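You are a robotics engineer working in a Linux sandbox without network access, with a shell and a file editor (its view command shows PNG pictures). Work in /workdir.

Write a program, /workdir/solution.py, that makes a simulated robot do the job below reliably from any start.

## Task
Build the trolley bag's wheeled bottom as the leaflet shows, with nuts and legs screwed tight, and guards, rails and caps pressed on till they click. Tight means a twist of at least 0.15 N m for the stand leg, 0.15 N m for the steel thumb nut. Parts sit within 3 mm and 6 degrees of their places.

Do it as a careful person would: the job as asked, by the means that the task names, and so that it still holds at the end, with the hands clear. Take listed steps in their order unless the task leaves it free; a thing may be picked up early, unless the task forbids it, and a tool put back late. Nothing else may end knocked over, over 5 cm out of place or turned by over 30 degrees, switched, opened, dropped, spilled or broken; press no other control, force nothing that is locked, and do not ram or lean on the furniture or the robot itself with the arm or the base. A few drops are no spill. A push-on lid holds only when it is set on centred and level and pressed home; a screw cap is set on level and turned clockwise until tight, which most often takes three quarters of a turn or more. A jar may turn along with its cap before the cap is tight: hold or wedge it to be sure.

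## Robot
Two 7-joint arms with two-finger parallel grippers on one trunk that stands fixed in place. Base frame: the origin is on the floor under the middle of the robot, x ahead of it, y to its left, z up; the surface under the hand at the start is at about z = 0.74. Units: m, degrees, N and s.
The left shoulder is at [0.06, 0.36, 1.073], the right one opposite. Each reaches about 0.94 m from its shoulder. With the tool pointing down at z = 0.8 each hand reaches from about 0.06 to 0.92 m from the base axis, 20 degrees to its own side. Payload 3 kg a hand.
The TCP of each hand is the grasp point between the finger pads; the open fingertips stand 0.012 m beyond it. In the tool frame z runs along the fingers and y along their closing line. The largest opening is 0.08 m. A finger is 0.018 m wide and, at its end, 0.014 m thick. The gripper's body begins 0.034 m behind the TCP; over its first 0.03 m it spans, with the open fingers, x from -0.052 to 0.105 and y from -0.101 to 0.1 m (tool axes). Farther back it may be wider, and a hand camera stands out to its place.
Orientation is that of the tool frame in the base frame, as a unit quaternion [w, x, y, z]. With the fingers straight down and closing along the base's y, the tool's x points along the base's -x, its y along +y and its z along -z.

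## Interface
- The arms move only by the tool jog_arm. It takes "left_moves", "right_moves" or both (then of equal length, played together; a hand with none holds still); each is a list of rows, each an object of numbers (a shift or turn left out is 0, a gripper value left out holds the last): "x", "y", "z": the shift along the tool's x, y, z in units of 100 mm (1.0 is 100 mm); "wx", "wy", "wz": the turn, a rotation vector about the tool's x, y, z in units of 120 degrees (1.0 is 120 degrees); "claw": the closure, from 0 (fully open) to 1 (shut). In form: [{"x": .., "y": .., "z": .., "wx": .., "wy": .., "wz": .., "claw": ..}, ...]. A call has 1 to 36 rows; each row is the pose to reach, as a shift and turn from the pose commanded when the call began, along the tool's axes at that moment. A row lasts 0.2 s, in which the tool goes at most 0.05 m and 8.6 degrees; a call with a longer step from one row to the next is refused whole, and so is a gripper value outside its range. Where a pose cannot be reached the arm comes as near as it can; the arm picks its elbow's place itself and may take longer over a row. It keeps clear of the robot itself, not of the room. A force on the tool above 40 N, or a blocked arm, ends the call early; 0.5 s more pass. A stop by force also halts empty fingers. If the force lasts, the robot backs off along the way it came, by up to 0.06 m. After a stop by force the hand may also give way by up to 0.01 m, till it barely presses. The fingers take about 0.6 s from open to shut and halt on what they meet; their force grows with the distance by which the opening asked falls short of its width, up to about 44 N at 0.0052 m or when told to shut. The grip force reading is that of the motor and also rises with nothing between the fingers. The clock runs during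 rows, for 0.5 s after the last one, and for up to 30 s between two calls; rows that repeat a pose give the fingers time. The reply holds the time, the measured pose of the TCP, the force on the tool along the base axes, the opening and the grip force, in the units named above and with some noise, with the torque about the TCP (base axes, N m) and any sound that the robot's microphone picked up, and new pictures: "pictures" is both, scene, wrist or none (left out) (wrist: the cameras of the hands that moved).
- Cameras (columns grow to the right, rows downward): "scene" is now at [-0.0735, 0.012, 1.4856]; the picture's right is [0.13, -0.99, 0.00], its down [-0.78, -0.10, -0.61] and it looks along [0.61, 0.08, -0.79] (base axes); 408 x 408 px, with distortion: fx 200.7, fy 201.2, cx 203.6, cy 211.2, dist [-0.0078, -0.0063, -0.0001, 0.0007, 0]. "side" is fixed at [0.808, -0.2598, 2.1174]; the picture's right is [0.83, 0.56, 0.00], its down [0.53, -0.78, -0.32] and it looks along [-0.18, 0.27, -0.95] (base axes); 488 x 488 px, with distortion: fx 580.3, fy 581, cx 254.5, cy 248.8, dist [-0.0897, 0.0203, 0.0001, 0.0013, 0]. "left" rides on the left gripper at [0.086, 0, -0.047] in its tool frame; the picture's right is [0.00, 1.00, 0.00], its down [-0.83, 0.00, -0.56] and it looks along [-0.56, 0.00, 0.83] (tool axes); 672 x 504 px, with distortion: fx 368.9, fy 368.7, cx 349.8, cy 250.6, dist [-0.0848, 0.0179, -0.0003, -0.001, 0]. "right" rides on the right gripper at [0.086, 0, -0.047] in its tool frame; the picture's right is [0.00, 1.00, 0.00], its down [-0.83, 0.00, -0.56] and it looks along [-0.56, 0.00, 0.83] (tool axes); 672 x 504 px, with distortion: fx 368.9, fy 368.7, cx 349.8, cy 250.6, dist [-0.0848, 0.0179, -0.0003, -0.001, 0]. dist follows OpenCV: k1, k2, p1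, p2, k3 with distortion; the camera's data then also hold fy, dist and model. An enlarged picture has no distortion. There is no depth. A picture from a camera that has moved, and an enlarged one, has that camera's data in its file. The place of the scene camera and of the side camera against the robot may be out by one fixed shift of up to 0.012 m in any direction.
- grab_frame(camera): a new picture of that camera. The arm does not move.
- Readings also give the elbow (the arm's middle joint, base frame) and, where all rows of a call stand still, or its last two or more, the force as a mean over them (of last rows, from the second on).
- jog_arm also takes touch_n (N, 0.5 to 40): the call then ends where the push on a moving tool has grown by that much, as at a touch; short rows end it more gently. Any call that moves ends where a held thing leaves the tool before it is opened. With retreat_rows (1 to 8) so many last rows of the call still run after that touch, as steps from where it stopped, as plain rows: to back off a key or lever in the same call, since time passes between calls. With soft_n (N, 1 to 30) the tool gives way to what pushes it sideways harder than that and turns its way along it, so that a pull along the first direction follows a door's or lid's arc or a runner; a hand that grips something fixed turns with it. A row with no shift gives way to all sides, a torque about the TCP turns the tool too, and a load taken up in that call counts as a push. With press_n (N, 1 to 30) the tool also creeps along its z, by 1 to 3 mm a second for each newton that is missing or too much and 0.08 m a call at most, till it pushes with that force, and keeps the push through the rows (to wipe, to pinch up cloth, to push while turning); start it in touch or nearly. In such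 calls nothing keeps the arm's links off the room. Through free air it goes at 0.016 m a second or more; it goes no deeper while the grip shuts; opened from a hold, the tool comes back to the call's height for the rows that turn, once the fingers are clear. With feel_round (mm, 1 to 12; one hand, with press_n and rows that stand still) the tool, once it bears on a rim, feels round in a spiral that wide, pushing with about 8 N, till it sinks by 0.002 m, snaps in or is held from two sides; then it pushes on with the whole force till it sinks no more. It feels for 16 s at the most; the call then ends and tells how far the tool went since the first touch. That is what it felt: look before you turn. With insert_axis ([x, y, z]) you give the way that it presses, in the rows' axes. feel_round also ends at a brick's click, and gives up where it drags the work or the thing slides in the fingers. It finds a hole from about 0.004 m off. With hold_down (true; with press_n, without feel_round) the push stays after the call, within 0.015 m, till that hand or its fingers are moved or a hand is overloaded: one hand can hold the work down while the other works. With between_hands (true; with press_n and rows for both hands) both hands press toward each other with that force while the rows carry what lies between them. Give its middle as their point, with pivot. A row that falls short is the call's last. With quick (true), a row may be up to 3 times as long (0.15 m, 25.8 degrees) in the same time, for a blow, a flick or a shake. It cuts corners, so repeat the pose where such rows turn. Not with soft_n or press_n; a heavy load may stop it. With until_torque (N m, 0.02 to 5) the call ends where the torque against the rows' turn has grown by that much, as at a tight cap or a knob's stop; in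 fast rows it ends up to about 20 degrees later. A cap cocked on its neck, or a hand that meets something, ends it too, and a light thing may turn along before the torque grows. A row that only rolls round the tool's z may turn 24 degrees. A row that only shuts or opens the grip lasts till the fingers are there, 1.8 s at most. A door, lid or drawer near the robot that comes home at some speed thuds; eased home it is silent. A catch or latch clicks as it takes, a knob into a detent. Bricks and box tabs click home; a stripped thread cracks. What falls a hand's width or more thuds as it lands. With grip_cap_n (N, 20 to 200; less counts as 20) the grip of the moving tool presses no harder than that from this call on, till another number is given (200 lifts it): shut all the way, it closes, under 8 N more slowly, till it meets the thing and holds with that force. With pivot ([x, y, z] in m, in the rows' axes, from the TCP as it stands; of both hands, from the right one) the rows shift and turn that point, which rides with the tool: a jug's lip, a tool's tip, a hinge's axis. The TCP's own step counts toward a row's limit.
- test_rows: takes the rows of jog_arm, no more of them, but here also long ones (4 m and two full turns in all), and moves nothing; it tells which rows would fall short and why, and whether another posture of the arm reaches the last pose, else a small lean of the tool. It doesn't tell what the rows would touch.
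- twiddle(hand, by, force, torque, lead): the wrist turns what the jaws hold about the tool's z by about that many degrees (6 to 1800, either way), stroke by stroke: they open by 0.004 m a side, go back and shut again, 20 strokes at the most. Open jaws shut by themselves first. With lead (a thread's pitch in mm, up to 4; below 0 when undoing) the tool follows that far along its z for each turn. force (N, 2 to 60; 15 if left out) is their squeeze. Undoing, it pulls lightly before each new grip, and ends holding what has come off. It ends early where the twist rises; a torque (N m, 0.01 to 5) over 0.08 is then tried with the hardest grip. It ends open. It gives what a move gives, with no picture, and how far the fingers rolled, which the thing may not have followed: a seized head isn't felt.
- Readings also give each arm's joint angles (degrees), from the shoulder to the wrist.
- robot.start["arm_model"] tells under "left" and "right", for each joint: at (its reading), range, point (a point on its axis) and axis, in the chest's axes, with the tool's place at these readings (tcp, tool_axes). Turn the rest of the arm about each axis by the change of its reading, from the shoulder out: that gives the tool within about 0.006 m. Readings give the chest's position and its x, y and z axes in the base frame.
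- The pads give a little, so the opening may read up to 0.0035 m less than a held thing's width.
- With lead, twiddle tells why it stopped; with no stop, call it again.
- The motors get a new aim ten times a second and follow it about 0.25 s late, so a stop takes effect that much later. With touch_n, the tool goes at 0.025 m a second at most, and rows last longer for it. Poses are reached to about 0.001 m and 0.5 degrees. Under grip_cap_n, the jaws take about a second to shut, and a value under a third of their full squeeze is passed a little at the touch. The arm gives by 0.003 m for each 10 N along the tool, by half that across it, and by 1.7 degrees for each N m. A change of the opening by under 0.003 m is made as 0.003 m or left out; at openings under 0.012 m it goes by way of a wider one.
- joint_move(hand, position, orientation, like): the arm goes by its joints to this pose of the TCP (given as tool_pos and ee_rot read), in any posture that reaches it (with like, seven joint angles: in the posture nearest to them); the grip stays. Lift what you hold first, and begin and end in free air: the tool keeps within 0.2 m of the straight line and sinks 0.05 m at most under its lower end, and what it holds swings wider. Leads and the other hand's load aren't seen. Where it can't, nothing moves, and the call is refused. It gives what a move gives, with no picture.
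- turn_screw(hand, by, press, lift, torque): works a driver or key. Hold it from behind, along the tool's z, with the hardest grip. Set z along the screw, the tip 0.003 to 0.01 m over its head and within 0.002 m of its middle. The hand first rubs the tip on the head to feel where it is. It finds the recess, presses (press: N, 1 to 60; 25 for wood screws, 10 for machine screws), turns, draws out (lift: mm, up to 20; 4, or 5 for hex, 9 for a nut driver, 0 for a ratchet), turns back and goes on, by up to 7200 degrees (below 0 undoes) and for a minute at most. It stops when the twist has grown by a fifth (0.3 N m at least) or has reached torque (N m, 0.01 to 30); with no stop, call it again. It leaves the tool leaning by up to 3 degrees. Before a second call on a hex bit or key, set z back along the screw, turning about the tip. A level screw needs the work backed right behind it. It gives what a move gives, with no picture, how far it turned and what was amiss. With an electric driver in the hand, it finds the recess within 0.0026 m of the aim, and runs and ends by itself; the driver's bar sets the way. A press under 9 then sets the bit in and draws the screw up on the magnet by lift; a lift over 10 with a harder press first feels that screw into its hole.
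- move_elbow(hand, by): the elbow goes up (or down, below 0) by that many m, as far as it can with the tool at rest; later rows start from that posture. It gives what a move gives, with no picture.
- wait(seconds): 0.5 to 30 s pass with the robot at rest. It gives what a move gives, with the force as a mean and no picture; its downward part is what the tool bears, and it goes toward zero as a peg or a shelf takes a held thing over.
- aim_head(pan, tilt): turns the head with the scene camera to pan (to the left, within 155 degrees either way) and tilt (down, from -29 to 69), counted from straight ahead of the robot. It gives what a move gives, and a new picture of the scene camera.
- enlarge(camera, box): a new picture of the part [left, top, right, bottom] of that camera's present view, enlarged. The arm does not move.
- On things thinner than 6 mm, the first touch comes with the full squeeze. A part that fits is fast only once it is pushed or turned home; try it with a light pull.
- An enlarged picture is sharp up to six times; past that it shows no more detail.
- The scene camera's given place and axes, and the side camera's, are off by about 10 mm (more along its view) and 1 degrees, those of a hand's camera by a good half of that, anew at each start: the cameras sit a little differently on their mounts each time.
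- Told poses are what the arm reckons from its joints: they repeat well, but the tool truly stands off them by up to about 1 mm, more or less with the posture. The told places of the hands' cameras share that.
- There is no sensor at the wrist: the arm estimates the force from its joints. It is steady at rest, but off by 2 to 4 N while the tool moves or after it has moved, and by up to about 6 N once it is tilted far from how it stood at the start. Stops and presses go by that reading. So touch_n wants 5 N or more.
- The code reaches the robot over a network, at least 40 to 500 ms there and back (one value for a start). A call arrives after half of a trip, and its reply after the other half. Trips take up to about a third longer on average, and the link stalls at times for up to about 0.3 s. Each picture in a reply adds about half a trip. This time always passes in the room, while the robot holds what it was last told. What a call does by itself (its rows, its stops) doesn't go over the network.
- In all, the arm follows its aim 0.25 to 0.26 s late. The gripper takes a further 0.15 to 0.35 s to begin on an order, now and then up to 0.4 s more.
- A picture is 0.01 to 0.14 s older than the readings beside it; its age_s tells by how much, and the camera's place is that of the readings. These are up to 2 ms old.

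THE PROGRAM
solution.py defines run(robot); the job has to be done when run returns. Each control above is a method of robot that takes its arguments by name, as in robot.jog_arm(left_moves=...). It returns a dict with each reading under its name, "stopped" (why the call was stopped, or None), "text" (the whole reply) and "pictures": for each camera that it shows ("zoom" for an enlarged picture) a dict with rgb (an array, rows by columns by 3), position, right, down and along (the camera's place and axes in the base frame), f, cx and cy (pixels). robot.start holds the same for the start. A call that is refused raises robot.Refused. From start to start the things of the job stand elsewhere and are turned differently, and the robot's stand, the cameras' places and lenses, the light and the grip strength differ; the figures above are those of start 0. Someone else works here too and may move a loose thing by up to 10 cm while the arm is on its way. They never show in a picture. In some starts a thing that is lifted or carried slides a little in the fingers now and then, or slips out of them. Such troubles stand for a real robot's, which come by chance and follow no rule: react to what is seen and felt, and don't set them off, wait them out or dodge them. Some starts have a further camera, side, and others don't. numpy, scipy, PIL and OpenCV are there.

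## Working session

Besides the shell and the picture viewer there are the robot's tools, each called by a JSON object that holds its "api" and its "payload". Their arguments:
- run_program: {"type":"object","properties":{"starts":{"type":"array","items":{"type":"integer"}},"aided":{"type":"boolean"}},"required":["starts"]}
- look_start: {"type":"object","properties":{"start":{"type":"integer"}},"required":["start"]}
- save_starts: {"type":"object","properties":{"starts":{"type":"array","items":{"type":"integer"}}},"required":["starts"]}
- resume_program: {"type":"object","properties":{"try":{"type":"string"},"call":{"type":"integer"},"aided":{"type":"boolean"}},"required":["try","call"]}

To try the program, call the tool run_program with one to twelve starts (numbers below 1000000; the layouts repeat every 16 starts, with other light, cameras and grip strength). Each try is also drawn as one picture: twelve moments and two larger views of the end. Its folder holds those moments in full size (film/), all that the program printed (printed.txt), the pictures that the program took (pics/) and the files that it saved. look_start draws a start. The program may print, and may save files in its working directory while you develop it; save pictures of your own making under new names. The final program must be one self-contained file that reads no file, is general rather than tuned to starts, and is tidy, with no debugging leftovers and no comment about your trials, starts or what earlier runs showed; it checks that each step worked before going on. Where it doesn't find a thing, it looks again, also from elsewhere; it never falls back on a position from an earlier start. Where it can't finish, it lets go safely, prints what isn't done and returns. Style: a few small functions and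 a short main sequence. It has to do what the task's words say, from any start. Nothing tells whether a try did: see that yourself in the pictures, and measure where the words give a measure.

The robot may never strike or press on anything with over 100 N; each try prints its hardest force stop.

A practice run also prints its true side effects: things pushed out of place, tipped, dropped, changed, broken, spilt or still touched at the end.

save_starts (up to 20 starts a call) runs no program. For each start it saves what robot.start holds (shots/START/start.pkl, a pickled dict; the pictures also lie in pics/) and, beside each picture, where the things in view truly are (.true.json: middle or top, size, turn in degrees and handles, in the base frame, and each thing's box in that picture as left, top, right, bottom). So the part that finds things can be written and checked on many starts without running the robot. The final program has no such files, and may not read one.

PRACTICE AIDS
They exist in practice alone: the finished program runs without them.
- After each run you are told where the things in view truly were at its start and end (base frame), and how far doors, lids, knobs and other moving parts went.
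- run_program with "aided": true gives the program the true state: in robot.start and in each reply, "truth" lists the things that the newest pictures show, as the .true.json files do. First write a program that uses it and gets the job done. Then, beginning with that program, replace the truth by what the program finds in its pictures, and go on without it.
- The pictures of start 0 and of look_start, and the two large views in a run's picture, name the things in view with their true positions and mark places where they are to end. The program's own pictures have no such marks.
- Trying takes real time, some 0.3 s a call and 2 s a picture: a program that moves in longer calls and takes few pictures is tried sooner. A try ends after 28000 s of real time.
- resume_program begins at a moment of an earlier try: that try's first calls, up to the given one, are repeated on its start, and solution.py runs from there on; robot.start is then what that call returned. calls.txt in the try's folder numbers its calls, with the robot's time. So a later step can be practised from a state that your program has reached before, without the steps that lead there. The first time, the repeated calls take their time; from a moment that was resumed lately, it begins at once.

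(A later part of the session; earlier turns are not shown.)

```bash
cd /workdir; cat src/f_job.py
```

```text
# ---------------------------------------------------------------- getting ready

ATTEMPTS = 6


def floor(bench, poses, load=()):
    """The height of the hand that clears everything at these poses; load: points of a held part, in the tool's axes."""
    points = np.vstack([hand_points(80), *load])
    heights = cv2.dilate(bench.heights(), disc(12 * MM))
    return 0.02 + max((heights[cells(p)] - p[:, 2]).max() for p in (apply(T, points) - (0, 0, T[2, 3]) for T in poses))


def fly(arm, bench, T, load=()):
    """Goes to T, just high enough to clear everything even if the load slides down in the fingers."""
    for afresh in (arm.twisted() and not len(load), True):
        if afresh:
            arm.park()
        arm.travel(T, min(1.05, floor(bench, [arm.pose, *arm.path(arm.route(T), 0.02)], load) + 0.015))
        if arm.at(T):
            return
    raise Trouble(f"the {arm.side} arm does not get to the place")


def look_at(arm, bench, target, distance, pitch, swing=0):
    """A view of the target, taken with open fingers from a place clear of everything."""
    T = arm.vantage(target, distance, pitch, swing)
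    fly(arm, bench, shift(z=max(0, floor(bench, [T]) - T[2, 3])) @ T)
    if arm.opening < 0.079:
        arm.grip(0.08)
    return arm.look()


def nearest(arms, point):
    return min(arms, key=lambda arm: norm(arm.shoulder - point))


def locate_base(arm):
    """Looks for the base from high up, from one place after another."""
    for x, y, swing in ((0.58, 0, 0), (0.62, 0.1, 40), (0.55, -0.1, -40), (0.72, 0, 0), (0.45, 0, 0)):
        arm.travel(arm.vantage(np.array([x, y, TABLE]), 0.55, 20, swing), 1.0)
        view = arm.look()
        base = find_base(view, mat_colour(view))
        if base is not None:
            return base
    raise Trouble("the base is not to be seen")


def calibrate(arm, base):
    """Measures how the arm's camera is mounted, and returns the base's pose as this arm sees it."""
    for attempt in range(3):
        TAG[0] = "cal"  #DEV
        base = locate_base(arm) if attempt or base is None else base
        views = []
        for distance, pitch, swing in ((0.3, 25, 0), (0.3, 25, -70), (0.19, 10, 70), (0.24, -15, 0)):
            target = base[:3, 3] + (-0.02, 0.02 * arm.sign, 0)
            arm.travel(arm.vantage(target, distance, pitch, swing * arm.sign), 0.88)
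            views.append(arm.look())
        error, base = hand_eye(views, base)
        for view in views:
            view.pose = view.told @ error
        log("cal", arm.side, untwist(error).round(4), base[:3, 3].round(4), [round(v.agreement(BASE, base)[0], 2) for v in views])  #DEV
        if min(support(view, BASE, base) for view in views) > 0.5:
            arm.mount_error, arm.white = error, mat_colour(views[0])
            return base
    raise Trouble(f"the {arm.side} camera could not be calibrated")


def survey(arm, bench, attempt=0):
    """Views of the bench on the arm's side; each attempt looks from other places."""
    TAG[0] = "survey"  #DEV
    views = []
    offset = 0.025 * min(attempt, 3) * np.array([np.cos(2.4 * attempt), np.sin(2.4 * attempt)])
    spots = [(0.1, 0.02), (0.09, 0.3), (-0.1, 0.3)] + [(-0.12, 0.05)] * (attempt > 0) + [(0, 0.5)] * (attempt > 1)
    for x, y in spots + offset:
        views.append(look_at(arm, bench, bench.base[:3, 3] + (x, y * arm.sign, -0.02), 0.36, 25))
        bench.colours(views[-1], arm.white)
    return views


def get_ready(arms):
    """Calibrates both cameras on the base and takes stock of the bench."""
    bench, views = None, []
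    for arm in arms:
        base = calibrate(arm, bench and bench.base)
        bench = bench or Bench(base)
        arm.frame = shift(*(bench.base - base)[:3, 3].clip(-6 * MM, 6 * MM))
        views += [(view, arm.white) for view in survey(arm, bench)]
    for view, white in views:
        bench.notice(view, white)
    log([(p.kind.name, round(p.trust, 2), round(tilt(p.kind, p.pose))) for p in bench.loose])  #DEV
    return bench


def find_base_again(arm, bench):
    TAG[0] = "base again"  #DEV
    for _ in range(3):
        if bench.follow_base(look_at(arm, bench, bench.base[:3, 3], 0.3, 25)):
            return
        base = locate_base(arm)
        bench.put_base(min(base, base @ turn("z", 180), key=lambda T: norm(T - bench.base)))
    raise Trouble("the base cannot be made out")


def hunt(arms, bench, kind, spot, attempt):
    """Looks closely at a spot from two sides for a part that may lie there in any way."""
    TAG[0] = "hunt " + kind.name  #DEV
    point = np.array([*spot, bench.ground()[cells(spot)] + 15 * MM])
    arm, known = nearest(arms, point), [p for p in bench.loose if p.trust > 0.55]
    screens = bench.built() + [(p.shape, p.pose) for p in known if norm(p.middle - point) < 0.2]
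    views = [look_at(arm, bench, point, 0.24, pitch, swing).behind(screens)
             for pitch, swing in ((25, 0), (-3, (0, 45, -45)[attempt % 3]))]
    part = bench.likeliest(kind, search(kind, point, views, 0.08), views)
    log("hunt", kind.name, (point * 1e3).round(), (part.middle * 1e3).round(), round(tilt(kind, part.pose)), round(part.trust, 2))  #DEV
    if part.trust > 0.47:
        bench.enter(replace(part, pose=facing(kind, part.pose, np.eye(4))))


def look_round(arms, bench, kind, attempt):
    """Finds the loose parts anew. One that is lost is sought where it left the hand, then wherever something strange lies."""
    views = [(view, arm.white) for arm in sorted(arms, key=Arm.parked) for view in survey(arm, bench, attempt)]
    for view, white in views:
        bench.notice(view, white)
    log([(p.kind.name, round(p.trust, 2), round(tilt(p.kind, p.pose))) for p in bench.loose])  #DEV
    if bench.lost(kind):
        places = bench.let_go[kind][::-1] or [bench.base[:2, 3]]
        strangers = [spot for view, white in views for spot in bench.strangers(view, white, kind)]
        spots = places[:1] + sorted(strangers + places, key=lambda spot: norm(spot - places[0]))
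        for _ in range(4 + attempt):
            if spots and bench.lost(kind):
                with suppress(Trouble):
                    hunt(arms, bench, kind, spots[0], attempt)
                spots = [spot for spot in spots if norm(spot - spots[0]) > 0.05]


# ---------------------------------------------------------------- taking and setting

def settled(kind, T):
    """A measured pose, set exactly level where it is so within what the pictures can tell."""
    stance = turn("x", kind.rests[0])
    T = tidied(kind, T)
    if kind.name == "wheel":
        T = T if T[2, 1] > 0 else T @ turn("z", 180)
    level = levelled(T @ inv(stance)) @ stance
    level = shift(*apply(T, kind.shape.middle) - apply(level, kind.shape.middle)) @ level
    return level if abs(apply(T - level, kind.shape.corners)[:, 2]).max() < 2.3 * MM else T


def measure(bench, part, views):
    """Fits a part's pose to several views, which have to show it there; it may also lie in some other way."""
    kind, views = part.kind, [view.behind(bench.near(part.middle, part)) for view in views]
    rolls = [0] + [180] * (180 in kind.rests) + [90, 270] * (kind.shape is RAIL)
    starts = [part.pose @ about(kind.shape.middle, turn("x", roll)) for roll in rolls]
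    seen = bench.likeliest(kind, [fit(kind.shape, T, views, (3, 3, 3, 5, 5, 5), WIDE[2:]) for T in starts], views)
    if seen.trust < 0.5:
        log("searching", round(seen.trust, 2))  #DEV
        seen = bench.likeliest(kind, [seen.pose, *search(kind, part.middle, views, 0.03)], views)
    log("measure", kind.name, (seen.middle * 1e3).round(1), round(tilt(kind, settled(kind, facing(kind, seen.pose, part.pose))), 1), round(seen.trust, 2), [round(support(v, kind.shape, seen.pose), 2) for v in views])  #DEV
    record("measure", kind, seen.pose, views)  #DEV
    bench.loose.remove(part)
    if seen.trust < 0.42:
        raise Trouble(f"the {kind.name} is not where it was seen")
    part.pose, part.trust = settled(kind, facing(kind, seen.pose, part.pose)), seen.trust
    bench.enter(part)


def inspect(arm, bench, part):
    """Looks at a part from close by and from two sides; returns it as now seen, and the views."""
    TAG[0] = "inspect " + part.kind.name  #DEV
    views = [look_at(arm, bench, part.middle, 0.2, 22)]
    bench.notice(views[0], arm.white)
    found = [p for p in bench.lying(part.kind) if norm(p.middle - part.middle) < 0.03]
    part = min(found, key=lambda p: norm(p.middle - part.middle), default=part)
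    bench.loose += [] if found else [part]
    views.append(look_at(arm, bench, part.middle, 0.17, -8))
    measure(bench, part, views)
    return part, views


def above(tool, by):
    """A tool pose drawn back upward, square to the fingers' closing line."""
    return shift(*by * unit(np.array([0, 0, 1]) - tool[2, 1] * tool[:3, 1])) @ tool


def approach(arms, bench, part, seat, attempt):
    """Brings a hand over a part, having measured it; returns the part and its next move."""
    arm = nearest(arms, part.middle)
    part, views = inspect(arm, bench, part)
    for _ in range(3):
        planned = part.pose
        move = Planner(arms, bench, part, attempt).next_move(planned, bench.base @ seat.pose)
        if not move:
            raise Trouble(f"there is no way to bring the {part.kind.name} to its place")
        log("plan", move.arm.side, move.final, move.arm.angles(planned @ move.spin @ move.grasp.tool).round(), move.arm.angles(bench.base @ move.goal @ move.grasp.tool).round(), (move.goal[:3, 3] * 1e3).round(), round(tilt(part.kind, move.goal)), move.grasp.cost, move.stroke, bool(move.relay))  #DEV
        if move.arm is not arm:
            arm, views = move.arm, [look_at(move.arm, bench, part.middle, 0.2, 15)]
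        tool = planned @ move.spin @ move.grasp.tool
        fly(arm, bench, above(tool, 0.05))
        TAG[0] = "over " + part.kind.name  #DEV
        views.append(arm.look())
        measure(bench, part, views)
        move.spin = min(spins(part.kind), key=lambda s: norm(part.pose @ s @ move.grasp.tool - tool))
        if norm(untwist(inv(tool) @ part.pose @ move.spin @ move.grasp.tool)[3:]) < np.radians(10):
            return part, move
    raise Trouble(f"the {part.kind.name} cannot be made out")


def close_on(arm, tool, width):
    """Lets the open fingers down to a pose and shuts them on a thing of this width in mm; returns how they miss it."""
    if abs(arm.opening / MM - width - 7) > 2:
        arm.grip((width + 7) * MM)
    arm.go(above(tool, 0.024))
    arm.settle(above(tool, 0.024))
    arm.go(tool, step=4 * MM, touch_n=9)
    if norm(arm.pose[:3, 3] - tool[:3, 3]) > 2.5 * MM:
        raise Trouble("the fingers do not get down to the part")
    miss = untwist(inv(arm.pose) @ tool)
    arm.grip(0)
    log("taken", round(arm.opening / MM - width, 1), (miss * (1e3, 1e3, 1e3, 57, 57, 57)).round(1))  #DEV
    if not arm.holds(width):
        raise Trouble("the fingers have missed the part")
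    return twist(miss * (1, 0, 1, 0, 1, 0))


def release(arm, width):
    """Opens the fingers just enough, and rises."""
    arm.grip(max(width * MM, arm.opening * (arm.opening > (width + 8) * MM)) + 7 * MM)
    clear = above(arm.pose, 0.035)
    arm.go(clear)
    if arm.pose[2, 3] < clear[2, 3] - 3 * MM:
        arm.go(clear)


def in_hand(view, kind, held):
    """A held part's pose in the tool's axes, measured again. Small shifts along the line of sight count less."""
    expected = view.tool @ held
    starts = [expected, view.slide(kind.shape, expected, 30, view.tool[:3, 1])]
    pose, _ = best_fit(kind.shape, starts, view, (1.5, 0.3, 1.5, 0.6, 2, 0.3), axes=view.tool)
    slip = untwist(inv(view.tool) @ pose @ inv(held))
    record("hover", kind, pose, [view])  #DEV
    log("held", kind.name, (slip * (1e3, 1e3, 1e3, 57, 57, 57)).round(1), round(support(view, kind.shape, pose), 2))  #DEV
    if support(view, kind.shape, pose) < 0.38 or norm(slip[:3]) > 5 * MM or norm(slip[3:]) > np.radians(10):
        raise Trouble(f"the {kind.name} has slipped in the fingers")
    return shift(-0.6 * slip[0].clip(-MM, MM)) @ twist(slip) @ held


def carry(arm, bench, kind, held, pose):
    """Carries a part to a pose and looks at it there; returns how it is then held, and the view."""
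    arm.go(above(arm.pose, 0.02))
    fly(arm, bench, pose @ inv(held), apply(held, kind.shape.points))
    TAG[0] = "hover " + kind.name  #DEV
    view = arm.look()
    return in_hand(view, kind, held), view


def hand_over(bench, kind, move, held):
    """Passes a held part to the other hand, to which the move then belongs; returns how that hand holds it."""
    giver, taker, meeting = move.arm, move.arm.other, shift(0.5, 0, 0.94)
    meeting[:3, :3] = Rotation.align_vectors([(0, -arm.sign, -1) for arm in (giver, taker)],
                                             [g.tool[:3, 2] for g in (move.grasp, move.relay)])[0].as_matrix()
    held, view = carry(giver, bench, kind, held, meeting)
    tool = view.tool @ held @ move.relay.tool
    try:
        if taker.go(above(tool, 0.16), above(tool, 0.06)) or not taker.at(above(tool, 0.06)):
            raise Trouble(f"the other hand does not get at the {kind.name}")
        held = close_on(taker, tool, move.relay.width) @ inv(move.relay.tool)
        move.arm, move.grasp = taker, move.relay
    finally:
        release(move.arm.other, 45)
        move.arm.other.go(above(move.arm.other.pose, 0.13))
    return held


def hover(bench, kind, move, held):
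    """Carries a part to above its goal and looks again at both; returns how it is held, and where it has to go."""
    held, view = carry(move.arm, bench, kind, held, shift(z=(kind.lead + 22) * MM) @ bench.base @ move.goal)
    view = view.behind([(kind.shape, view.tool @ held)])
    if not bench.follow_base(view) and move.final:
        raise Trouble("the base has moved")
    goal = bench.base @ move.goal
    for shape, cradle in bench.built():
        if shape is CRADLE and norm((cradle - goal)[:2, 3]) < 5 * MM:
            seen = view.behind([(s, T) for s, T in bench.built() if s in (NUT, WHEEL)])
            host = fit(CRADLE, cradle, [seen], (0.5, 0.5, 0.2, 0.05, 0.05, 0.5))
            log("host", (untwist(inv(cradle) @ host) * (1e3, 1e3, 1e3, 57, 57, 57)).round(1), np.round(seen.agreement(CRADLE, host), 2))  #DEV
            goal = host @ inv(cradle) @ goal
    return held, goal


def lower(arm, tool, lead):
    """Lets the hand down to a pose, from lead mm above it, till it bears; returns by how many mm it falls short."""
    start = shift(z=(lead + 3) * MM) @ tool
    arm.go(start)
    if not arm.settle(start):
        raise Trouble(f"the {arm.side} arm does not get to the place")
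    arm.go(shift(z=tool[2, 3] - arm.pose[2, 3] - 4 * MM) @ arm.pose, step=1.5 * MM, touch_n=7)
    log("lowered", ((arm.pose[:3, 3] - tool[:3, 3]) * 1e3).round(1))  #DEV
    return (arm.pose[2, 3] - tool[2, 3]) / MM


def push(arm, force, **options):
    """Pushes straight down for a moment."""
    arm.jog([{"z": 0}] * 6, press_n=force, insert_axis=(-arm.pose[2, :3]).tolist(), **options)


def set_on(bench, kind, move, held):
    """Lowers a held part to its goal, feeling for the pins where it has to; returns the goal as last seen."""
    play = kind.play if move.final else 5 + kind.drop
    for _ in range(3):
        held, place = hover(bench, kind, move, held)
        tool = place @ inv(held)
        short = lower(move.arm, tool, kind.lead)
        if short > play and move.final:
            push(move.arm, 12, feel_round=3)
            short = (move.arm.pose[2, 3] - tool[2, 3]) / MM
            log("felt", ((move.arm.pose[:3, 3] - tool[:3, 3]) * 1e3).round(1))  #DEV
        if short <= play or move.arm.clicked:
            return place
    raise Trouble(f"the {kind.name} does not go down to its place")


def put_back(arm, bench, part, tool):
    """Sets a held part down where the hand, at this pose, took it."""
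    arm.go(above(arm.pose, 0.02))
    fly(arm, bench, shift(z=0.03) @ tool, apply(inv(tool) @ part.pose, part.shape.points))
    lower(arm, tool, 20)
    bench.loose.append(part)


# ---------------------------------------------------------------- fastening

def swing(tool, axis, degrees):
    """A tool pose turned clockwise about the upright axis through a point, or about its own z if that is all but it."""
    if angle(tool[:3, 2], (0, 0, -1)) < 2.5:
        return tool @ turn("z", degrees)
    return about(axis, turn("z", -degrees)) @ tool


def stroke_poses(tool, axis, stroke):
    steps = int(np.ceil(stroke / (20 if angle(tool[:3, 2], (0, 0, -1)) < 2.5 else 8.4)))
    return [swing(tool, axis, a) for a in np.linspace(0, stroke, steps + 1)]


def wind(move, axis):
    """Makes as many strokes as one call holds, bearing down on the way there; True where the twist stopped it."""
    there = stroke_poses(move.arm.pose, axis, move.stroke)
    rows = move.arm.rows([shift(z=-2 * MM) @ T for T in (*there, there[-1])] + there[::-1] + there[:1])
    rows[len(there)]["claw"], rows[-1]["claw"] = 1 - (move.grasp.width + 6) / 80, 1
    return bool(move.arm.jog(rows * (36 // len(rows)), until_torque=0.25))


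def small_turns(arm, axis, stroke):
    """Turns the hand in small steps, and yields the twist that it reads after each."""
    for _ in range(int(min(stroke, 75) / 3)):
        arm.jog(arm.rows([swing(arm.pose, axis, 3)]))
        yield arm.read("wrist_torque")[2]


def idle_twist(move, place):
    """The twist that the arm reads while the empty hand makes a stroke above a part."""
    move.arm.grip((move.grasp.width + 7) * MM)
    move.arm.go(above(place @ move.grasp.tool, 0.04))
    return np.mean(list(small_turns(move.arm, place[:3, 3], move.stroke)))


def tighten(bench, seat, move, axis, idle):
    """Turns on for a stroke. The part is tight where it resists for long, forces the fingers apart or turns the base."""
    arm, twists, openings = move.arm, [], []

    def base_heading():
        bench.follow_base(arm.look([(seat.shape, bench.base @ seat.pose)]))
        return heading(bench.base)

    TAG[0] = "tighten"  #DEV
    arm.jog(arm.rows([shift(z=-2 * MM) @ arm.pose]))
    start = base_heading()
    for step, reading in enumerate(small_turns(arm, axis, move.stroke), 1):
        twists.append(reading - idle)
        openings.append(arm.opening / MM)
        resists = sum(twists[-6:]) / 6 > 0.26
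        spreads = step > 2 and openings[-2] - min(openings[:-1]) > (0.15 if max(twists[-4:]) > 0.25 else 0.45)
        drags = (step % 5 == 0 or sum(twists[-2:]) / 2 > 0.17) and (start - base_heading() + 180) % 360 > 181.3
        if resists or spreads or drags:
            break
    log("tight" if resists or spreads or drags else "loose", seat.kind.name, int(resists), int(spreads), int(drags), round(start - heading(bench.base), 1), *[f"{t * 100:.0f}/{o * 10 % 100:.0f}" for t, o in zip(twists, openings)])  #DEV
    return resists or spreads or drags


def screw(bench, seat, move):
    """Turns a part that stands on its thread till it is tight, and looks at it between the turns."""
    arm, width, gaps, wound, stopped = move.arm, move.grasp.width, [], False, False
    idle = idle_twist(move, bench.base @ move.goal)
    log("idle", round(idle, 2))  #DEV
    while len(gaps) < 30:
        TAG[0] = "screw"  #DEV
        gaps.append(bench.gap(seat, arm.look()))
        if gaps[-1] is None:
            raise Trouble(f"the {seat.kind.name} is not on its thread")
        place = bench.base @ move.goal
        try:
            close_on(arm, shift(z=1.5 * MM) @ place @ move.grasp.tool, width)
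            wound = not (wound and gaps[-1] < (2 if stopped else 1.0))
            if wound:
                stopped = any(wind(move, place[:3, 3]) for _ in range(int(np.clip(gaps[-1] / 1.2, 1, 3))))
            elif tighten(bench, seat, move, place[:3, 3], idle):
                return
        finally:
            release(arm, width)
    raise Trouble(f"the {seat.kind.name} does not get tight")


def press(arm):
    """Presses a held part down, harder and harder, till it clicks."""
    for force in (15, 22, 30):
        if not arm.clicked:
            push(arm, force)
            log("pressed", force, arm.clicked, (arm.pose[:3, 3] * 1e3).round(1))  #DEV
    if not arm.clicked:
        raise Trouble("the part does not click home")


# ---------------------------------------------------------------- the job

def transfer(bench, part, seat, move):
    """Carries out a move and lets go; on its seat the part is first pressed home or started on its thread."""
    arm, kind = move.arm, part.kind
    try:
        held = close_on(arm, part.pose @ move.spin @ move.grasp.tool, move.grasp.width) @ inv(move.grasp.tool)
        bench.loose.remove(part)
        origin, arm.clicked = arm.pose, False
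        try:
            if move.relay:
                held = hand_over(bench, kind, move, held)
                arm, part.pose = move.arm, bench.base @ move.goal
                origin, arm.clicked = part.pose @ move.grasp.tool, False
            place = set_on(bench, kind, move, held)
        except Trouble:
            if arm.opening > 4 * MM:
                put_back(arm, bench, part, origin)
            raise
        if move.final and kind.finish == "screw":
            arm.jog(arm.rows(stroke_poses(shift(z=-MM) @ arm.pose, place[:3, 3], move.stroke)), until_torque=0.35)
        if move.final and kind.finish == "click":
            press(arm)
            seat.fast = True
    finally:
        bench.let_go[kind].append(arm.pose[:2, 3])
        release(arm, move.grasp.width)
    return Part(kind, place)


def wrong_way_up(arm, bench, seat):
    """Whether a nut that has just been set on has slid down over its thread."""
    TAG[0] = "set nut"  #DEV
    gap = bench.gap(seat, arm.look()) if seat.shape is NUT else None
    return gap is not None and gap < 3.5


def bring(arms, bench, seat, attempt):
    """Brings a loose part to its seat, by way of other places where it has to be turned over or passed on."""
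    alike = bench.lying(seat.kind)
    if not alike:
        raise Trouble(f"no {seat.kind.name} is to be seen")
    alike.sort(key=lambda p: -p.trust - 0.2 * (norm(p.middle - bench.base[:3, 3]) < 0.17))
    part = alike[attempt // 2 % len(alike)]
    for _ in range(9):
        part, move = approach(arms, bench, part, seat, attempt)
        part = transfer(bench, part, seat, move)
        if move.final and wrong_way_up(move.arm, bench, seat):
            part.pose = upturned(part.pose)
        elif move.final:
            return move
        bench.loose.append(part)
    raise Trouble(f"the {seat.kind.name} does not stay upright")


def resume(arms, bench, seat, attempt):
    """Takes stock after a failed step; returns a move for going on where the part is on its seat, else None."""
    arm = nearest(arms, (bench.base @ seat.pose)[:3, 3])
    find_base_again(arm, bench)
    TAG[0] = "seat"  #DEV
    middle = apply(bench.base @ seat.pose, seat.shape.middle)
    views = [look_at(arm, bench, middle, 0.17, 5 * (attempt % 3), swing) for swing in (35, -35)]
    gaps, place = [bench.gap(seat, view) for view in views], bench.base @ seat.pose
    there = None not in gaps and {"screw": True, "click": False, "": min(gaps) < 2.5}[seat.kind.finish]
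    inverted = any(norm(p.middle - middle) < 0.015 and tilt(p.kind, p.pose) > 170 for p in bench.lying(KINDS["nut"]))
    if inverted or not (there or seat.fast):
        return look_round(arms, bench, seat.kind, attempt)
    bench.loose = [p for p in bench.loose if norm(p.middle - middle) > 0.015]
    move = Planner(arms, bench, seat, attempt).next_move(place, place)
    if not (move and move.final):
        raise Trouble(f"there is no way to get at the {seat.kind.name}")
    fly(move.arm, bench, above(bench.base @ move.goal @ move.grasp.tool, 0.04), apply(inv(move.grasp.tool), seat.shape.points))
    return move


def mount(arms, bench, seat, attempt):
    """Puts a part on its seat and fastens it; it counts as mounted only where it is then seen there."""
    move = attempt and resume(arms, bench, seat, attempt) or bring(arms, bench, seat, attempt)
    if seat.kind.finish == "screw" and not seat.fast:
        screw(bench, seat, move)
        seat.fast = True
    TAG[0] = "check " + seat.kind.name  #DEV
    gap = bench.gap(seat, move.arm.look())
    if gap is None or gap > 2.5:
        seat.fast &= seat.kind.finish == "click"
        raise Trouble(f"the {seat.kind.name} does not sit in its place")
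    bench.mounted.append(seat)


def within_reach(arms, bench):
    """The base's pose, drawn toward the robot as far as it takes for an upright hand to reach every nut."""
    for pull in np.arange(0, 0.08, 0.005):
        base = shift(-pull) @ bench.base
        tools = np.array([tool_pose(apply(base, np.array([x, y, 20]) * MM), 0) for x, y in CRADLE_STUDS])
        if np.min([arm.strain(tools) for arm in arms], 0).max() < 0.3:
            break
    return base


def slide_base(arms, bench, target, attempt):
    """Draws the base across the mat by one of its cradles, unless it is near the target already."""
    def arrived():
        return norm((bench.base - target)[:3, 3]) < 12 * MM and abs(heading(inv(target) @ bench.base)) < 10

    if attempt:
        find_base_again(min(arms, key=Arm.parked), bench)
    if arrived():
        return
    TAG[0] = "slide"  #DEV
    grips = [p.pose @ shift(z=0.028) @ DOWN for p in bench.mounted if p.shape is CRADLE]
    arm, grip = min(product(arms, grips), key=lambda c: c[0].strain(np.array([bench.base, target]) @ c[1]).max())
    fly(arm, bench, above(bench.base @ grip, 0.05))
    if not bench.follow_base(arm.look()):
        raise Trouble("the base has moved")
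    try:
        close_on(arm, bench.base @ grip, 45)
        arm.go(shift(z=arm.pose[2, 3] - (target @ grip)[2, 3]) @ target @ grip, step=4 * MM, touch_n=15)
        bench.put_base(arm.pose @ inv(grip))
    finally:
        release(arm, 45)
    find_base_again(arm, bench)
    if not arrived():
        raise Trouble("the base does not slide into place")


def persist(step, *arguments):
    """Carries out a step, and begins it again where it fails."""
    for attempt in range(ATTEMPTS):
        try:
            return step(*arguments, attempt)
        except Trouble as trouble:
            print(f"Trying again: {trouble}.")
            log("TROUBLE", trouble)  #DEV
    return log("GIVING UP")  #DEV
    raise Trouble("a step keeps failing")


def build(arms, bench, todo):
    """Mounts the parts in the leaflet's order. For the screwing, the base is drawn within reach if need be."""
    home = bench.base
    home = HOME.setdefault(0, home)  #DEV
    while todo:
        dump(20 - len(todo), arms, bench, home=home)  #DEV
        kind = todo[0].kind
        if kind.name == "nut" and bench.missing(kind) == 4:
            persist(slide_base, arms, bench, within_reach(arms, bench))
        if kind.name == "wheel" and bench.missing(kind) == 2:
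            persist(slide_base, arms, bench, home)
        persist(mount, arms, bench, todo[0])
        todo.pop(0)


def run(robot):
    arms = [Arm(robot, "right"), Arm(robot, "left")]
    arms[0].other, arms[1].other = arms[::-1]
    todo = leaflet()
    try:
        build(arms, get_ready(arms), todo)
    except Trouble as trouble:
        print(f"Stopped, as {trouble}. Not done: {', '.join(seat.kind.name for seat in todo)}.")
    for arm in arms:
        arm.park()
```

```bash
cd /workdir; cat src/z_dev.py; cat t63.py t64.py t49.py; cat rs.py; ls runs/034_start44 | head -50
```

```text
def overlay(v,items,sc=2,crop=None,gain=1.3):
    im=cv2.resize((255*(v.rgb[...,::-1]/255.)**(1/gain)).astype(np.uint8),None,fx=sc,fy=sc,interpolation=cv2.INTER_CUBIC)
    allp=[np.zeros((0,2))]
    for sh,T,*txt in items:
        uv=(v.outline(sh,T)[1]+0.5)*sc-0.5; allp.append(uv)
        for p in uv: cv2.circle(im,(int(p[0]*16),int(p[1]*16)),10,(0,255,255),-1,cv2.LINE_AA,4)
        if txt and len(uv): cv2.putText(im,txt[0],tuple(int(a) for a in uv.min(0)),0,0.45,(255,255,255),1)
    a=np.vstack(allp)
    if crop is not None and len(a):
        lo=np.maximum(a.min(0)-crop,0).astype(int); hi=(a.max(0)+crop).astype(int)
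        im=im[lo[1]:hi[1],lo[0]:hi[0]]
    return im

import pickle as _pk
np.set_printoptions(suppress=True,linewidth=200,legacy='1.25')
LOG=[]; SHOTS=[0]; TAG=['']; HOME={}
def log(*a):
    with open('log.txt','a') as f: print(*a,file=f)
def note(arm,rows,options):
    r=arm.reading
    extra=[l[:260] for l in r['text'].split('\n') if l and not l.startswith(('left_','right_','left j','right j','chest','head','time'))]
    log('   .',r['time_s'],arm.side[0],len(rows),options or '',(arm.pose[:3,3]*1e3).round(1),arm.angles(arm.pose).round(1),arm.read('contact_force'),arm.read('wrist_torque')[2],arm.opening,'J',*np.rint(arm.read('joint angles')).astype(int),'E',round(arm.read('elbow')[2],2),*extra)
def keep(arm,view):
    SHOTS[0]+=1; p=dict(arm.reading['pictures'][arm.side]); p.update(side=arm.side,frame=arm.frame,mount_error=arm.mount_error,tool=arm.pose,opening=arm.opening,white=arm.white,tag=TAG[0])
    view.n=SHOTS[0]; _pk.dump(p,open(f'p{SHOTS[0]:03d}.pkl','wb')); log('   picture',SHOTS[0],TAG[0])
def reload(path):
    p=_pk.load(open(path,'rb')); v=View(p); v.told=p['frame']@v.told; v.pose=v.told@p['mount_error']; v.tool=p['tool']; v.opening=p['opening']; v.p=p
    return v

def dump(name,arms,bench,**more):
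    d=dict(arms={a.side:(a.frame,a.sag,a.mount_error,a.white,0) for a in arms},base=bench.base,mat=np.packbits(bench.mat),board=np.packbits(bench.board),
      loose=[(p.kind.name,p.pose,p.trust) for p in bench.loose],mounted=[(p.kind.name,p.pose,p.trust) for p in bench.mounted],time=max(a.reading['time_s'] for a in arms),**more)
    _pk.dump(d,open(f'state_{name}.pkl','wb')); log('STATE',name,d['time'])
def restore(d,robot):
    arms=[Arm(robot,s) for s in ('right','left')]; arms[0].other,arms[1].other=arms[::-1]
    for a in arms: a.frame,a.sag,a.mount_error,a.white,_=d['arms'][a.side]
    b=Bench(d['base']); b.mat,b.board=(np.unpackbits(d[k])[:b.mat.size].reshape(b.mat.shape)>0 for k in('mat','board'))
    b.loose,b.mounted=([Part(KINDS[n],T,t) for n,T,t in d[k]] for k in('loose','mounted'))
    return arms,b
NAMES={id(k.shape):n for n,k in {**KINDS,'base':SHELL}.items()}
def record(what,kind,pose,views):
    with open('obs.pkl','ab') as f: _pk.dump((what,kind.name,pose,[(v.n,[(NAMES[id(s)],T) for s,T in v.screens if id(s) in NAMES]) for v in views]),f)
def observations(run):
    out=[]
    with open(f'/workdir/runs/{run}/obs.pkl','rb') as f:
        while f.peek(1): out.append(_pk.load(f))
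    return out
def revive(run,n,screens=()):
    v=reload(f'/workdir/runs/{run}/p{n:03d}.pkl'); v.n=n; v.screens=[(fingers(v.opening,.5),v.told@inv(CAMERA))]+[({**KINDS,'base':SHELL}[k].shape,T) for k,T in screens]; return v
from c33 import *
import sys
for k in map(int,sys.argv[1:]):
    arms,b,p,seat,vs=setup(C33[k]); P=Planner(arms,b,p); H=P.margins[0][0]; out=[]
    for g in P.grasps:
        for s in spins(p.kind):
            t=p.pose@s@g.tool
            if angle(t[:3,2],(0,0,-1))<64 and abs(t[2,1])<.62:
                q=apply(t,hand_points(g.width)); d=q[:,2]-H[cells(q)]; i=d.argmin()
                out.append((round(d[i]*1e3,1),int((d<.0006).sum()),g.width,(hand_points(g.width)[i]*1e3).round().tolist(),arms[0].angles(t).round().tolist(),(g.tool[:3,3]*1e3).round().tolist(),[round(float(P.effort(a,t[None])[0]),1) for a in arms]))
    print(k); [print('  ',*o) for o in sorted(out,key=lambda o:-o[0])[:4]]
from cases import *
import sys,time
L=[]; sol.log=lambda *a:L.append(a)
for run in sys.argv[1].split(','):
  for st in map(int,sys.argv[2].split(',')):
    arms,b=restore(pickle.load(open(f'runs/{run}/state_{st}.pkl','rb')),R); seat=leaflet()[st]
    for p in b.lying(seat.kind)[:1]:
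        p.pose=settled(p.kind,p.pose); t=time.time(); m=Planner(arms,b,p).next_move(p.pose,b.base@seat.pose)
        print(run[4:],st,p.kind.name,'tilt',round(tilt(p.kind,p.pose)),*L[-1][1:9],*((m.arm.side[0],m.final,m.grasp.width,m.grasp.cost,m.arm.angles(p.pose@m.spin@m.grasp.tool).round(),m.arm.angles(b.base@m.goal@m.grasp.tool).round(),m.stroke) if m else ()),round(time.time()-t),flush=True)
# t49.py RUN:s0:s1 compact log between states
import sys,re,os
DEF=os.environ.get('R','033')
for a in sys.argv[1:]:
    run,s0,s1=(a.split(':')+[a.split(':')[-1]])[:3]; L=open(f'runs/{DEF}_start{run}/log.txt' if run.isdigit() else f'runs/{run}/log.txt').read().split('\n'); st=-1; out=[]; pic=0
    for l in L:
        if l.startswith('STATE'): st=int(l.split()[1])
        if l.startswith('   picture'): pic=int(l.split()[1])
        if int(s0)<=st<=int(s1):
            w=l.split(); V=[','.join(str(round(float(x))) for x in m.replace(',',' ').split()) for m in re.findall(r'\[([-\d\. e,]+)\]',l)]
            if l.startswith('measure'): t=l.split(']')[1].split(); out.append(f"p{pic}m({V[0]} t{float(t[0]):.0f} {t[1]})")
            if l.startswith('hunt'): t=l.split(']')[2].split(); out.append(f"p{pic}H({V[1]} t{t[0]} {t[1]})")
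            if l.startswith('cost') and w[1]=='inf': out.append(f'c(s{w[5]} f{w[7]} n{w[8]})')
            if l.startswith('INJECT'): out.append(f'INJ@p{pic}')
            if l.startswith('taken'): out.append('take')
            if l.startswith(('lowered','felt')): out.append(l[0]+V[0].split(',')[2])
            if l.startswith(('tight','loose')): out.append(w[0])
            if l.startswith('gap'): out.append('g'+V[0].split(',')[2])
            if l.startswith('TROUBLE') and 'injected' not in l: out.append('T:'+' '.join(w[-3:]))
    o=[]
    for x in out:
        if x=='take' and o and o[-1][0]=='g': continue
        if not(o and o[-1]==x): o.append(x)
    print(a,' '.join(o)[:int(os.environ.get('N',600))])
# rs.py run state  -> builds a solution that resumes from that state, prints the call number
import sys,pickle,os
run,name=sys.argv[1:3]
d=pickle.load(open(f'runs/{run}/state_{name}.pkl','rb'))
calls=[l.split() for l in open(f'runs/{run}/calls.txt')]
n=max(int(c[0]) for c in calls if float(c[1])<=d['time']+0.051)
open('e0.py','w').write(f'''
def run(robot):
    d=_pk.load(open('/workdir/runs/{run}/state_{name}.pkl','rb')); arms,bench=restore(d,robot); HOME[0]=d.get('home',bench.base)
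    class Todo(list):
        def __bool__(self): return len(self)>20-{sys.argv[3] if len(sys.argv)>3 else 20}
    todo=Todo(leaflet()[{name}:]); build(arms,bench,todo); dump(20-len(todo),arms,bench,home=HOME[0])
    for arm in arms: arm.park()
''')
os.system('python3 build.py e0.py'); print(run,n)
calls.txt
film
film.png
log.txt
obs.pkl
p001.pkl
p002.pkl
p003.pkl
p004.pkl
p005.pkl
p006.pkl
p007.pkl
p008.pkl
p009.pkl
p010.pkl
p011.pkl
p012.pkl
p013.pkl
p014.pkl
p015.pkl
p016.pkl
p017.pkl
p018.pkl
p019.pkl
p020.pkl
p021.pkl
p022.pkl
p023.pkl
p024.pkl
p025.pkl
p026.pkl
p027.pkl
p028.pkl
p029.pkl
p030.pkl
p031.pkl
p032.pkl
p033.pkl
p034.pkl
p035.pkl
p036.pkl
p037.pkl
p038.pkl
p039.pkl
p040.pkl
p041.pkl
p042.pkl
p043.pkl
p044.pkl
p045.pkl
```

```bash
cd /workdir; for s in 44 45 46 47 48 49 50 51 52 53 54 57; do d=$(ls -d runs/034_*$s); echo "$s idle: $(grep -E ' idle ' $d/log.txt | awk '{print $NF}' | tr '\n' ' ')  loose: $(grep -cE ' loose ' $d/log.txt) tight: $(grep -E ' tight ' $d/log.txt | sed -E 's/.* tight ([a-z]+) ([01]) ([01]) ([01]).*/\2\3\4/' | tr '\n' ' ')"; done; grep -E ' (idle|loose|tight) ' runs/034_start57/log.txt | cut -c1-220
```

```text
44 idle:   loose: 0 tight: 
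45 idle:   loose: 0 tight: 
46 idle:   loose: 0 tight: 
47 idle:   loose: 0 tight: 
48 idle:   loose: 0 tight: 
49 idle:   loose: 0 tight: 
50 idle:   loose: 0 tight: 
51 idle:   loose: 0 tight: 
52 idle:   loose: 0 tight: 
53 idle:   loose: 0 tight: 
54 idle:   loose: 0 tight: 
57 idle:   loose: 0 tight: 
```

```bash
cd /workdir; for s in 44 45 46 47 48 49 50 51 52 53 54 57; do d=runs/034_start$s; echo "$s idle: $(grep -E '^idle ' $d/log.txt | awk '{print $NF}' | tr '\n' ' ')  loose: $(grep -cE '^loose ' $d/log.txt) tight: $(grep -E '^tight ' $d/log.txt | sed -E 's/tight ([a-z]+) ([01]) ([01]) ([01]).*/\2\3\4/' | tr '\n' ' ')"; done; grep -E '^(idle|loose|tight) ' runs/034_start57/log.txt | cut -c1-220;  grep -E '^(idle|loose|tight) ' runs/034_start45/log.txt | cut -c1-220
```

```text
44 idle: -0.03 0.02 0.05 0.02 -0.1   loose: 7 tight: 010 010 010 010 010 
45 idle: -0.08 -0.05 -0.13 -0.1 -0.07 -0.16   loose: 7 tight: 001 001 100 101 100 100 
46 idle: -0.07 -0.12 -0.05 -0.03 0.04   loose: 9 tight: 010 100 010 010 100 
47 idle: -0.07 0.06 0.09 0.11 -0.14 -0.08   loose: 5 tight: 010 100 010 010 100 100 
48 idle: 0.07 -0.12 -0.08 -0.1 0.03 -0.0   loose: 6 tight: 011 100 100 010 100 100 
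49 idle: 0.02 -0.04 -0.01 -0.02 0.01 0.01   loose: 6 tight: 010 110 100 110 100 100 
50 idle: -0.1 -0.09 -0.08 -0.09 0.12 0.12   loose: 9 tight: 100 010 001 011 100 100 
51 idle: -0.0 -0.04 0.2 -0.09 -0.1 -0.12   loose: 8 tight: 100 100 010 100 100 100 
52 idle: 0.24 0.19 0.16 0.1 0.13   loose: 8 tight: 010 010 010 100 100 
53 idle: 0.07 0.08 0.04 0.07 0.12 -0.01   loose: 9 tight: 001 100 110 100 100 100 
54 idle: 0.06 -0.06 0.08 0.11 -0.02 0.03   loose: 9 tight: 010 010 100 100 100 100 
57 idle: -0.09 -0.01 -0.01 0.0 -0.02 0.05   loose: 5 tight: 001 100 100 100 100 100 
idle -0.09
loose nut 0 0 0 -0.1 12/43 21/43 17/43 20/43 15/43 13/43 17/43 17/43 3/43 -9/43 -9/43 -5/43 2/43 2/43 -2/43 17/43 17/43 23/43 26/43 26/43
tight nut 0 0 1 3.5 16/42 -2/38 8/37 34/37 35/37 19/37
idle -0.01
loose nut 0 0 0 -0.2 17/42 6/42 12/42 19/42 13/42 18/42 8/42 0/42 1/42 8/42 12/42 17/42 8/42 15/42 16/42 11/42 13/42 12/42 0/42 2/42
tight nut 1 0 0 0.1 5/38 -7/38 -9/38 -4/38 7/37 26/37 17/37 18/37 12/37 7/37 20/37 14/37 18/37 18/37 27/37 30/37 31/37 40/37
idle -0.01
tight nut 1 0 0 -0.0 20/37 16/37 24/37 48/37 50/37
idle 0.0
loose nut 0 0 0 0.1 12/46 6/46 11/46 13/46 23/46 20/46 22/46 21/46 21/46 22/46 5/46 2/46 5/46 1/46 10/46
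loose nut 0 0 0 0.1 9/38 5/38 12/38 20/38 8/38 5/38 3/38 7/38 11/38 9/38 -6/38 4/38 19/38 26/38 21/38
tight nut 1 0 0 0.1 50/42 64/43 61/45
idle -0.02
tight leg 1 0 0 0.1 17/54 48/54 56/54 49/53
idle 0.05
loose leg 0 0 0 -0.3 13/54 8/54 -1/54 -4/54 7/54 5/54 6/54 9/54 12/54 6/54 -11/54 -7/54 -4/54 -2/54 -8/54 -4/54 5/54 6/54 3/54 5/54 13/54 14/54 1/54 11/54 8/54
tight leg 1 0 0 0.1 22/54 26/54 27/54 29/54 30/54 26/54
idle -0.08
loose nut 0 0 0 0.2 0/44 4/44 0/44 -2/44 8/44 -2/44 -4/44 -6/44 -1/44 2/44 -7/44 -3/44 0/44 -10/44 -9/44 -5/44 -9/44 -17/44 -18/44 -15/44
tight nut 0 0 1 2.0 30/44 21/44 16/44 6/44 -7/40 -15/38 9/36 33/36 51/36 35/36
idle -0.05
loose nut 0 0 0 0.0 -6/36 2/36 9/36 10/36 3/36 5/36 -1/36 -4/36 0/36 2/36 3/36 7/36 3/36 -4/36 1/36 -6/36 5/36 1/36 4/36 1/36
tight nut 0 0 1 2.1 7/46 7/46 15/46 16/46 9/46 21/44 4/44 -1/42 -7/38 -23/36 1/36 26/36 36/36 22/36
idle -0.13
loose nut 0 0 0 0.1 6/44 5/44 8/44 4/44 4/44 3/44 3/44 7/44 0/44 10/44 12/44 6/44 4/44 8/44 4/44 10/44 -1/44 -3/44 1/44 -6/44
tight nut 1 0 0 0.1 41/44 21/44 17/44 15/40 12/38 34/36 46/36 62/36
idle -0.1
loose nut 0 0 0 -0.0 -4/44 4/44 12/44 16/44 14/44 19/44 13/44 11/44 2/44 7/44 10/44 13/44 7/44 6/44 4/44 12/44 13/44 14/44 9/44 3/44
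tight nut 1 0 1 1.6 10/42 13/40 -5/38 3/36 6/36 8/36 24/36 26/36 36/36 52/36 58/36
idle -0.07
loose leg 0 0 0 0.1 -4/54 -2/54 -3/54 -7/54 -10/54 2/54 2/54 1/54 1/54 -4/54 2/54 1/54 3/54 6/54 1/54 -5/54 -7/54 -10/54 -9/54 -5/54 -0/54 1/54 6/54 2/54 3/54
loose leg 0 0 0 0.2 -5/52 -6/52 -6/52 -4/52 1/52 -0/52 -1/52 6/52 -1/52 -2/52 -3/52 -7/52 -11/52 -13/52 -9/52 -9/52 -10/52 -2/52 6/52 6/52 14/52 10/52 8/52 17/52 17/52
tight leg 1 0 0 0.2 52/56 41/56 45/54 47/54
idle -0.16
loose leg 0 0 0 -0.2 9/52 7/52 3/52 -1/52 3/52 -10/52 -10/52 -12/52 -15/52 -8/52 -9/52 -4/52 -2/52 -2/52 -8/52 -3/52 6/52 6/52 3/52 4/52 6/52 5/52 5/52 3/52 -2/52
tight leg 1 0 0 -0.0 11/52 18/52 19/52 11/52 10/52 13/52 24/52 37/52 40/52 36/54
```

```bash
cd /workdir; for s in 44 45 46 47 48 49 50 51 52 53 54 57; do grep -E '^tight ' runs/034_start$s/log.txt | awk -v s=$s '{o=""; for(i=(NF-7>7?NF-7:7);i<=NF;i++) o=o" "$i; print s,$2,$3$4$5,$6,"n"NF-6,o}'; done | grep -E ' 100 '; ls runs/034_start57 | grep -v pkl; grep -nE -B14 '^tight leg 1 0 0 0.1 22/54' runs/034_start57/log.txt | cut -c1-200
```

```text
45 nut 100 0.1 n8  41/44 21/44 17/44 15/40 12/38 34/36 46/36 62/36
45 leg 100 0.2 n4  52/56 41/56 45/54 47/54
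45 leg 100 -0.0 n10  19/52 11/52 10/52 13/52 24/52 37/52 40/52 36/54
46 nut 100 0.1 n6  3/40 15/38 27/38 42/38 35/38 52/40
46 leg 100 0.5 n12  21/55 16/55 14/55 25/55 27/55 19/55 32/55 42/55
47 nut 100 0.0 n10  20/43 17/41 12/39 23/39 6/38 32/39 46/39 51/39
47 leg 100 0.2 n15  11/56 12/56 11/56 21/56 28/56 38/56 36/56 30/56
47 leg 100 -0.0 n4  41/56 49/56 64/56 61/58
48 nut 100 0.4 n15  18/38 18/38 13/38 18/38 28/38 35/38 34/38 31/41
48 nut 100 0.0 n7  15/44 8/41 2/38 24/38 50/38 42/38 48/41
48 leg 100 0.2 n5  34/55 31/55 35/55 47/55 29/55
48 leg 100 0.1 n4  21/58 44/58 50/58 46/58
49 nut 100 0.5 n12  19/39 6/39 17/39 25/39 32/39 27/39 33/39 37/44
49 leg 100 0.2 n6  24/58 38/58 23/58 37/58 24/58 22/55
49 leg 100 -0.2 n14  21/55 17/55 12/55 21/55 30/55 35/55 25/55 49/55
50 nut 100 0.2 n6  16/39 17/39 26/39 35/39 27/39 41/39
50 leg 100 0.4 n4  60/55 36/55 53/55 59/55
50 leg 100 0.2 n4  21/55 49/55 61/55 68/55
51 nut 100 0.9 n7  -4/39 18/37 30/37 21/37 26/37 37/37 61/39
51 nut 100 0.2 n7  15/39 7/39 21/37 19/37 27/37 43/37 63/39
51 nut 100 0.0 n6  40/42 37/42 26/42 19/42 27/39 17/37
51 leg 100 0.0 n8  20/55 18/55 17/55 29/55 20/55 32/55 33/55 32/55
51 leg 100 0.0 n10  18/55 10/55 23/55 22/55 22/55 28/55 32/55 39/55
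52 nut 100 0.0 n15  10/38 -3/38 11/38 9/38 28/38 39/38 42/38 42/41
52 leg 100 -0.1 n23  11/55 14/55 21/55 21/55 22/55 26/55 40/55 49/55
53 nut 100 0.7 n6  0/39 11/37 22/37 71/37 48/37 39/39
53 nut 100 0.4 n6  -6/42 -1/39 31/37 48/37 49/37 45/39
53 leg 100 -0.0 n6  15/55 24/55 30/55 35/55 51/55 61/55
53 leg 100 0.2 n9  17/53 20/53 19/53 24/53 22/53 32/53 27/53 36/53
54 nut 100 0.4 n10  10/45 20/42 6/40 -7/38 35/38 33/38 65/39 34/41
54 nut 100 -0.0 n3  50/38 61/39 46/41
54 leg 100 -0.2 n23  3/54 17/54 18/54 22/54 26/54 29/54 37/54 55/54
54 leg 100 0.0 n4  45/56 31/54 50/54 53/54
57 nut 100 0.1 n18  20/37 14/37 18/37 18/37 27/37 30/37 31/37 40/37
57 nut 100 -0.0 n5  20/37 16/37 24/37 48/37 50/37
57 nut 100 0.1 n3  50/42 64/43 61/45
57 leg 100 0.1 n4  17/54 48/54 56/54 49/53
57 leg 100 0.1 n6  22/54 26/54 27/54 29/54 30/54 26/54
calls.txt
film
film.png
log.txt
pics
printed.txt
solution.py
1913-   picture 270 tighten
1914-base [ 0.   0.1 -0.1 -0.   0.1 -0. ] [   0.45 4330.43]
1915-   . 2442.2 r 1  [386.8  -7.5 817.1] [119.2  -0.2   0.4] [0.3, -3.3, 5.5] 0.32 0.0254 J 54 18 -6 140 6 22 -76 E 1.35
1916-   picture 271 tighten
1917-base [ 0.3 -0.3  0.1  0.   0.1 -0. ] [   0.46 4257.69]
1918-   . 2445.2 r 1  [387.   -7.8 817. ] [116.2  -0.1   0.5] [1.0, -2.7, 6.5] 0.34 0.0254 J 54 18 -6 140 6 23 -73 E 1.35
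1919-   picture 272 tighten
1920-base [-0.2  0.5 -0.1 -0.  -0.   0. ] [   0.45 4267.77]
1921-   . 2448.3 r 1  [387.   -7.2 816.9] [113.6  -0.1   0.5] [0.8, -3.3, 6.1] 0.35 0.0254 J 55 18 -7 140 6 23 -71 E 1.35
1922-   picture 273 tighten
1923-base [ 0.5 -0.3  0.6  0.  -0.2 -0.1] [   0.45 4293.94]
1924-   . 2451.0 r 1  [387.3  -7.5 817.1] [110.4  -0.2   0.4] [1.3, -2.3, 5.3] 0.31 0.0254 J 55 18 -7 140 6 23 -68 E 1.35
1925-   picture 274 tighten
1926-base [-0.4 -0.   0.5  0.1 -0.3  0. ] [   0.47 4344.13]
1927:tight leg 1 0 0 0.1 22/54 26/54 27/54 29/54 30/54 26/54
```

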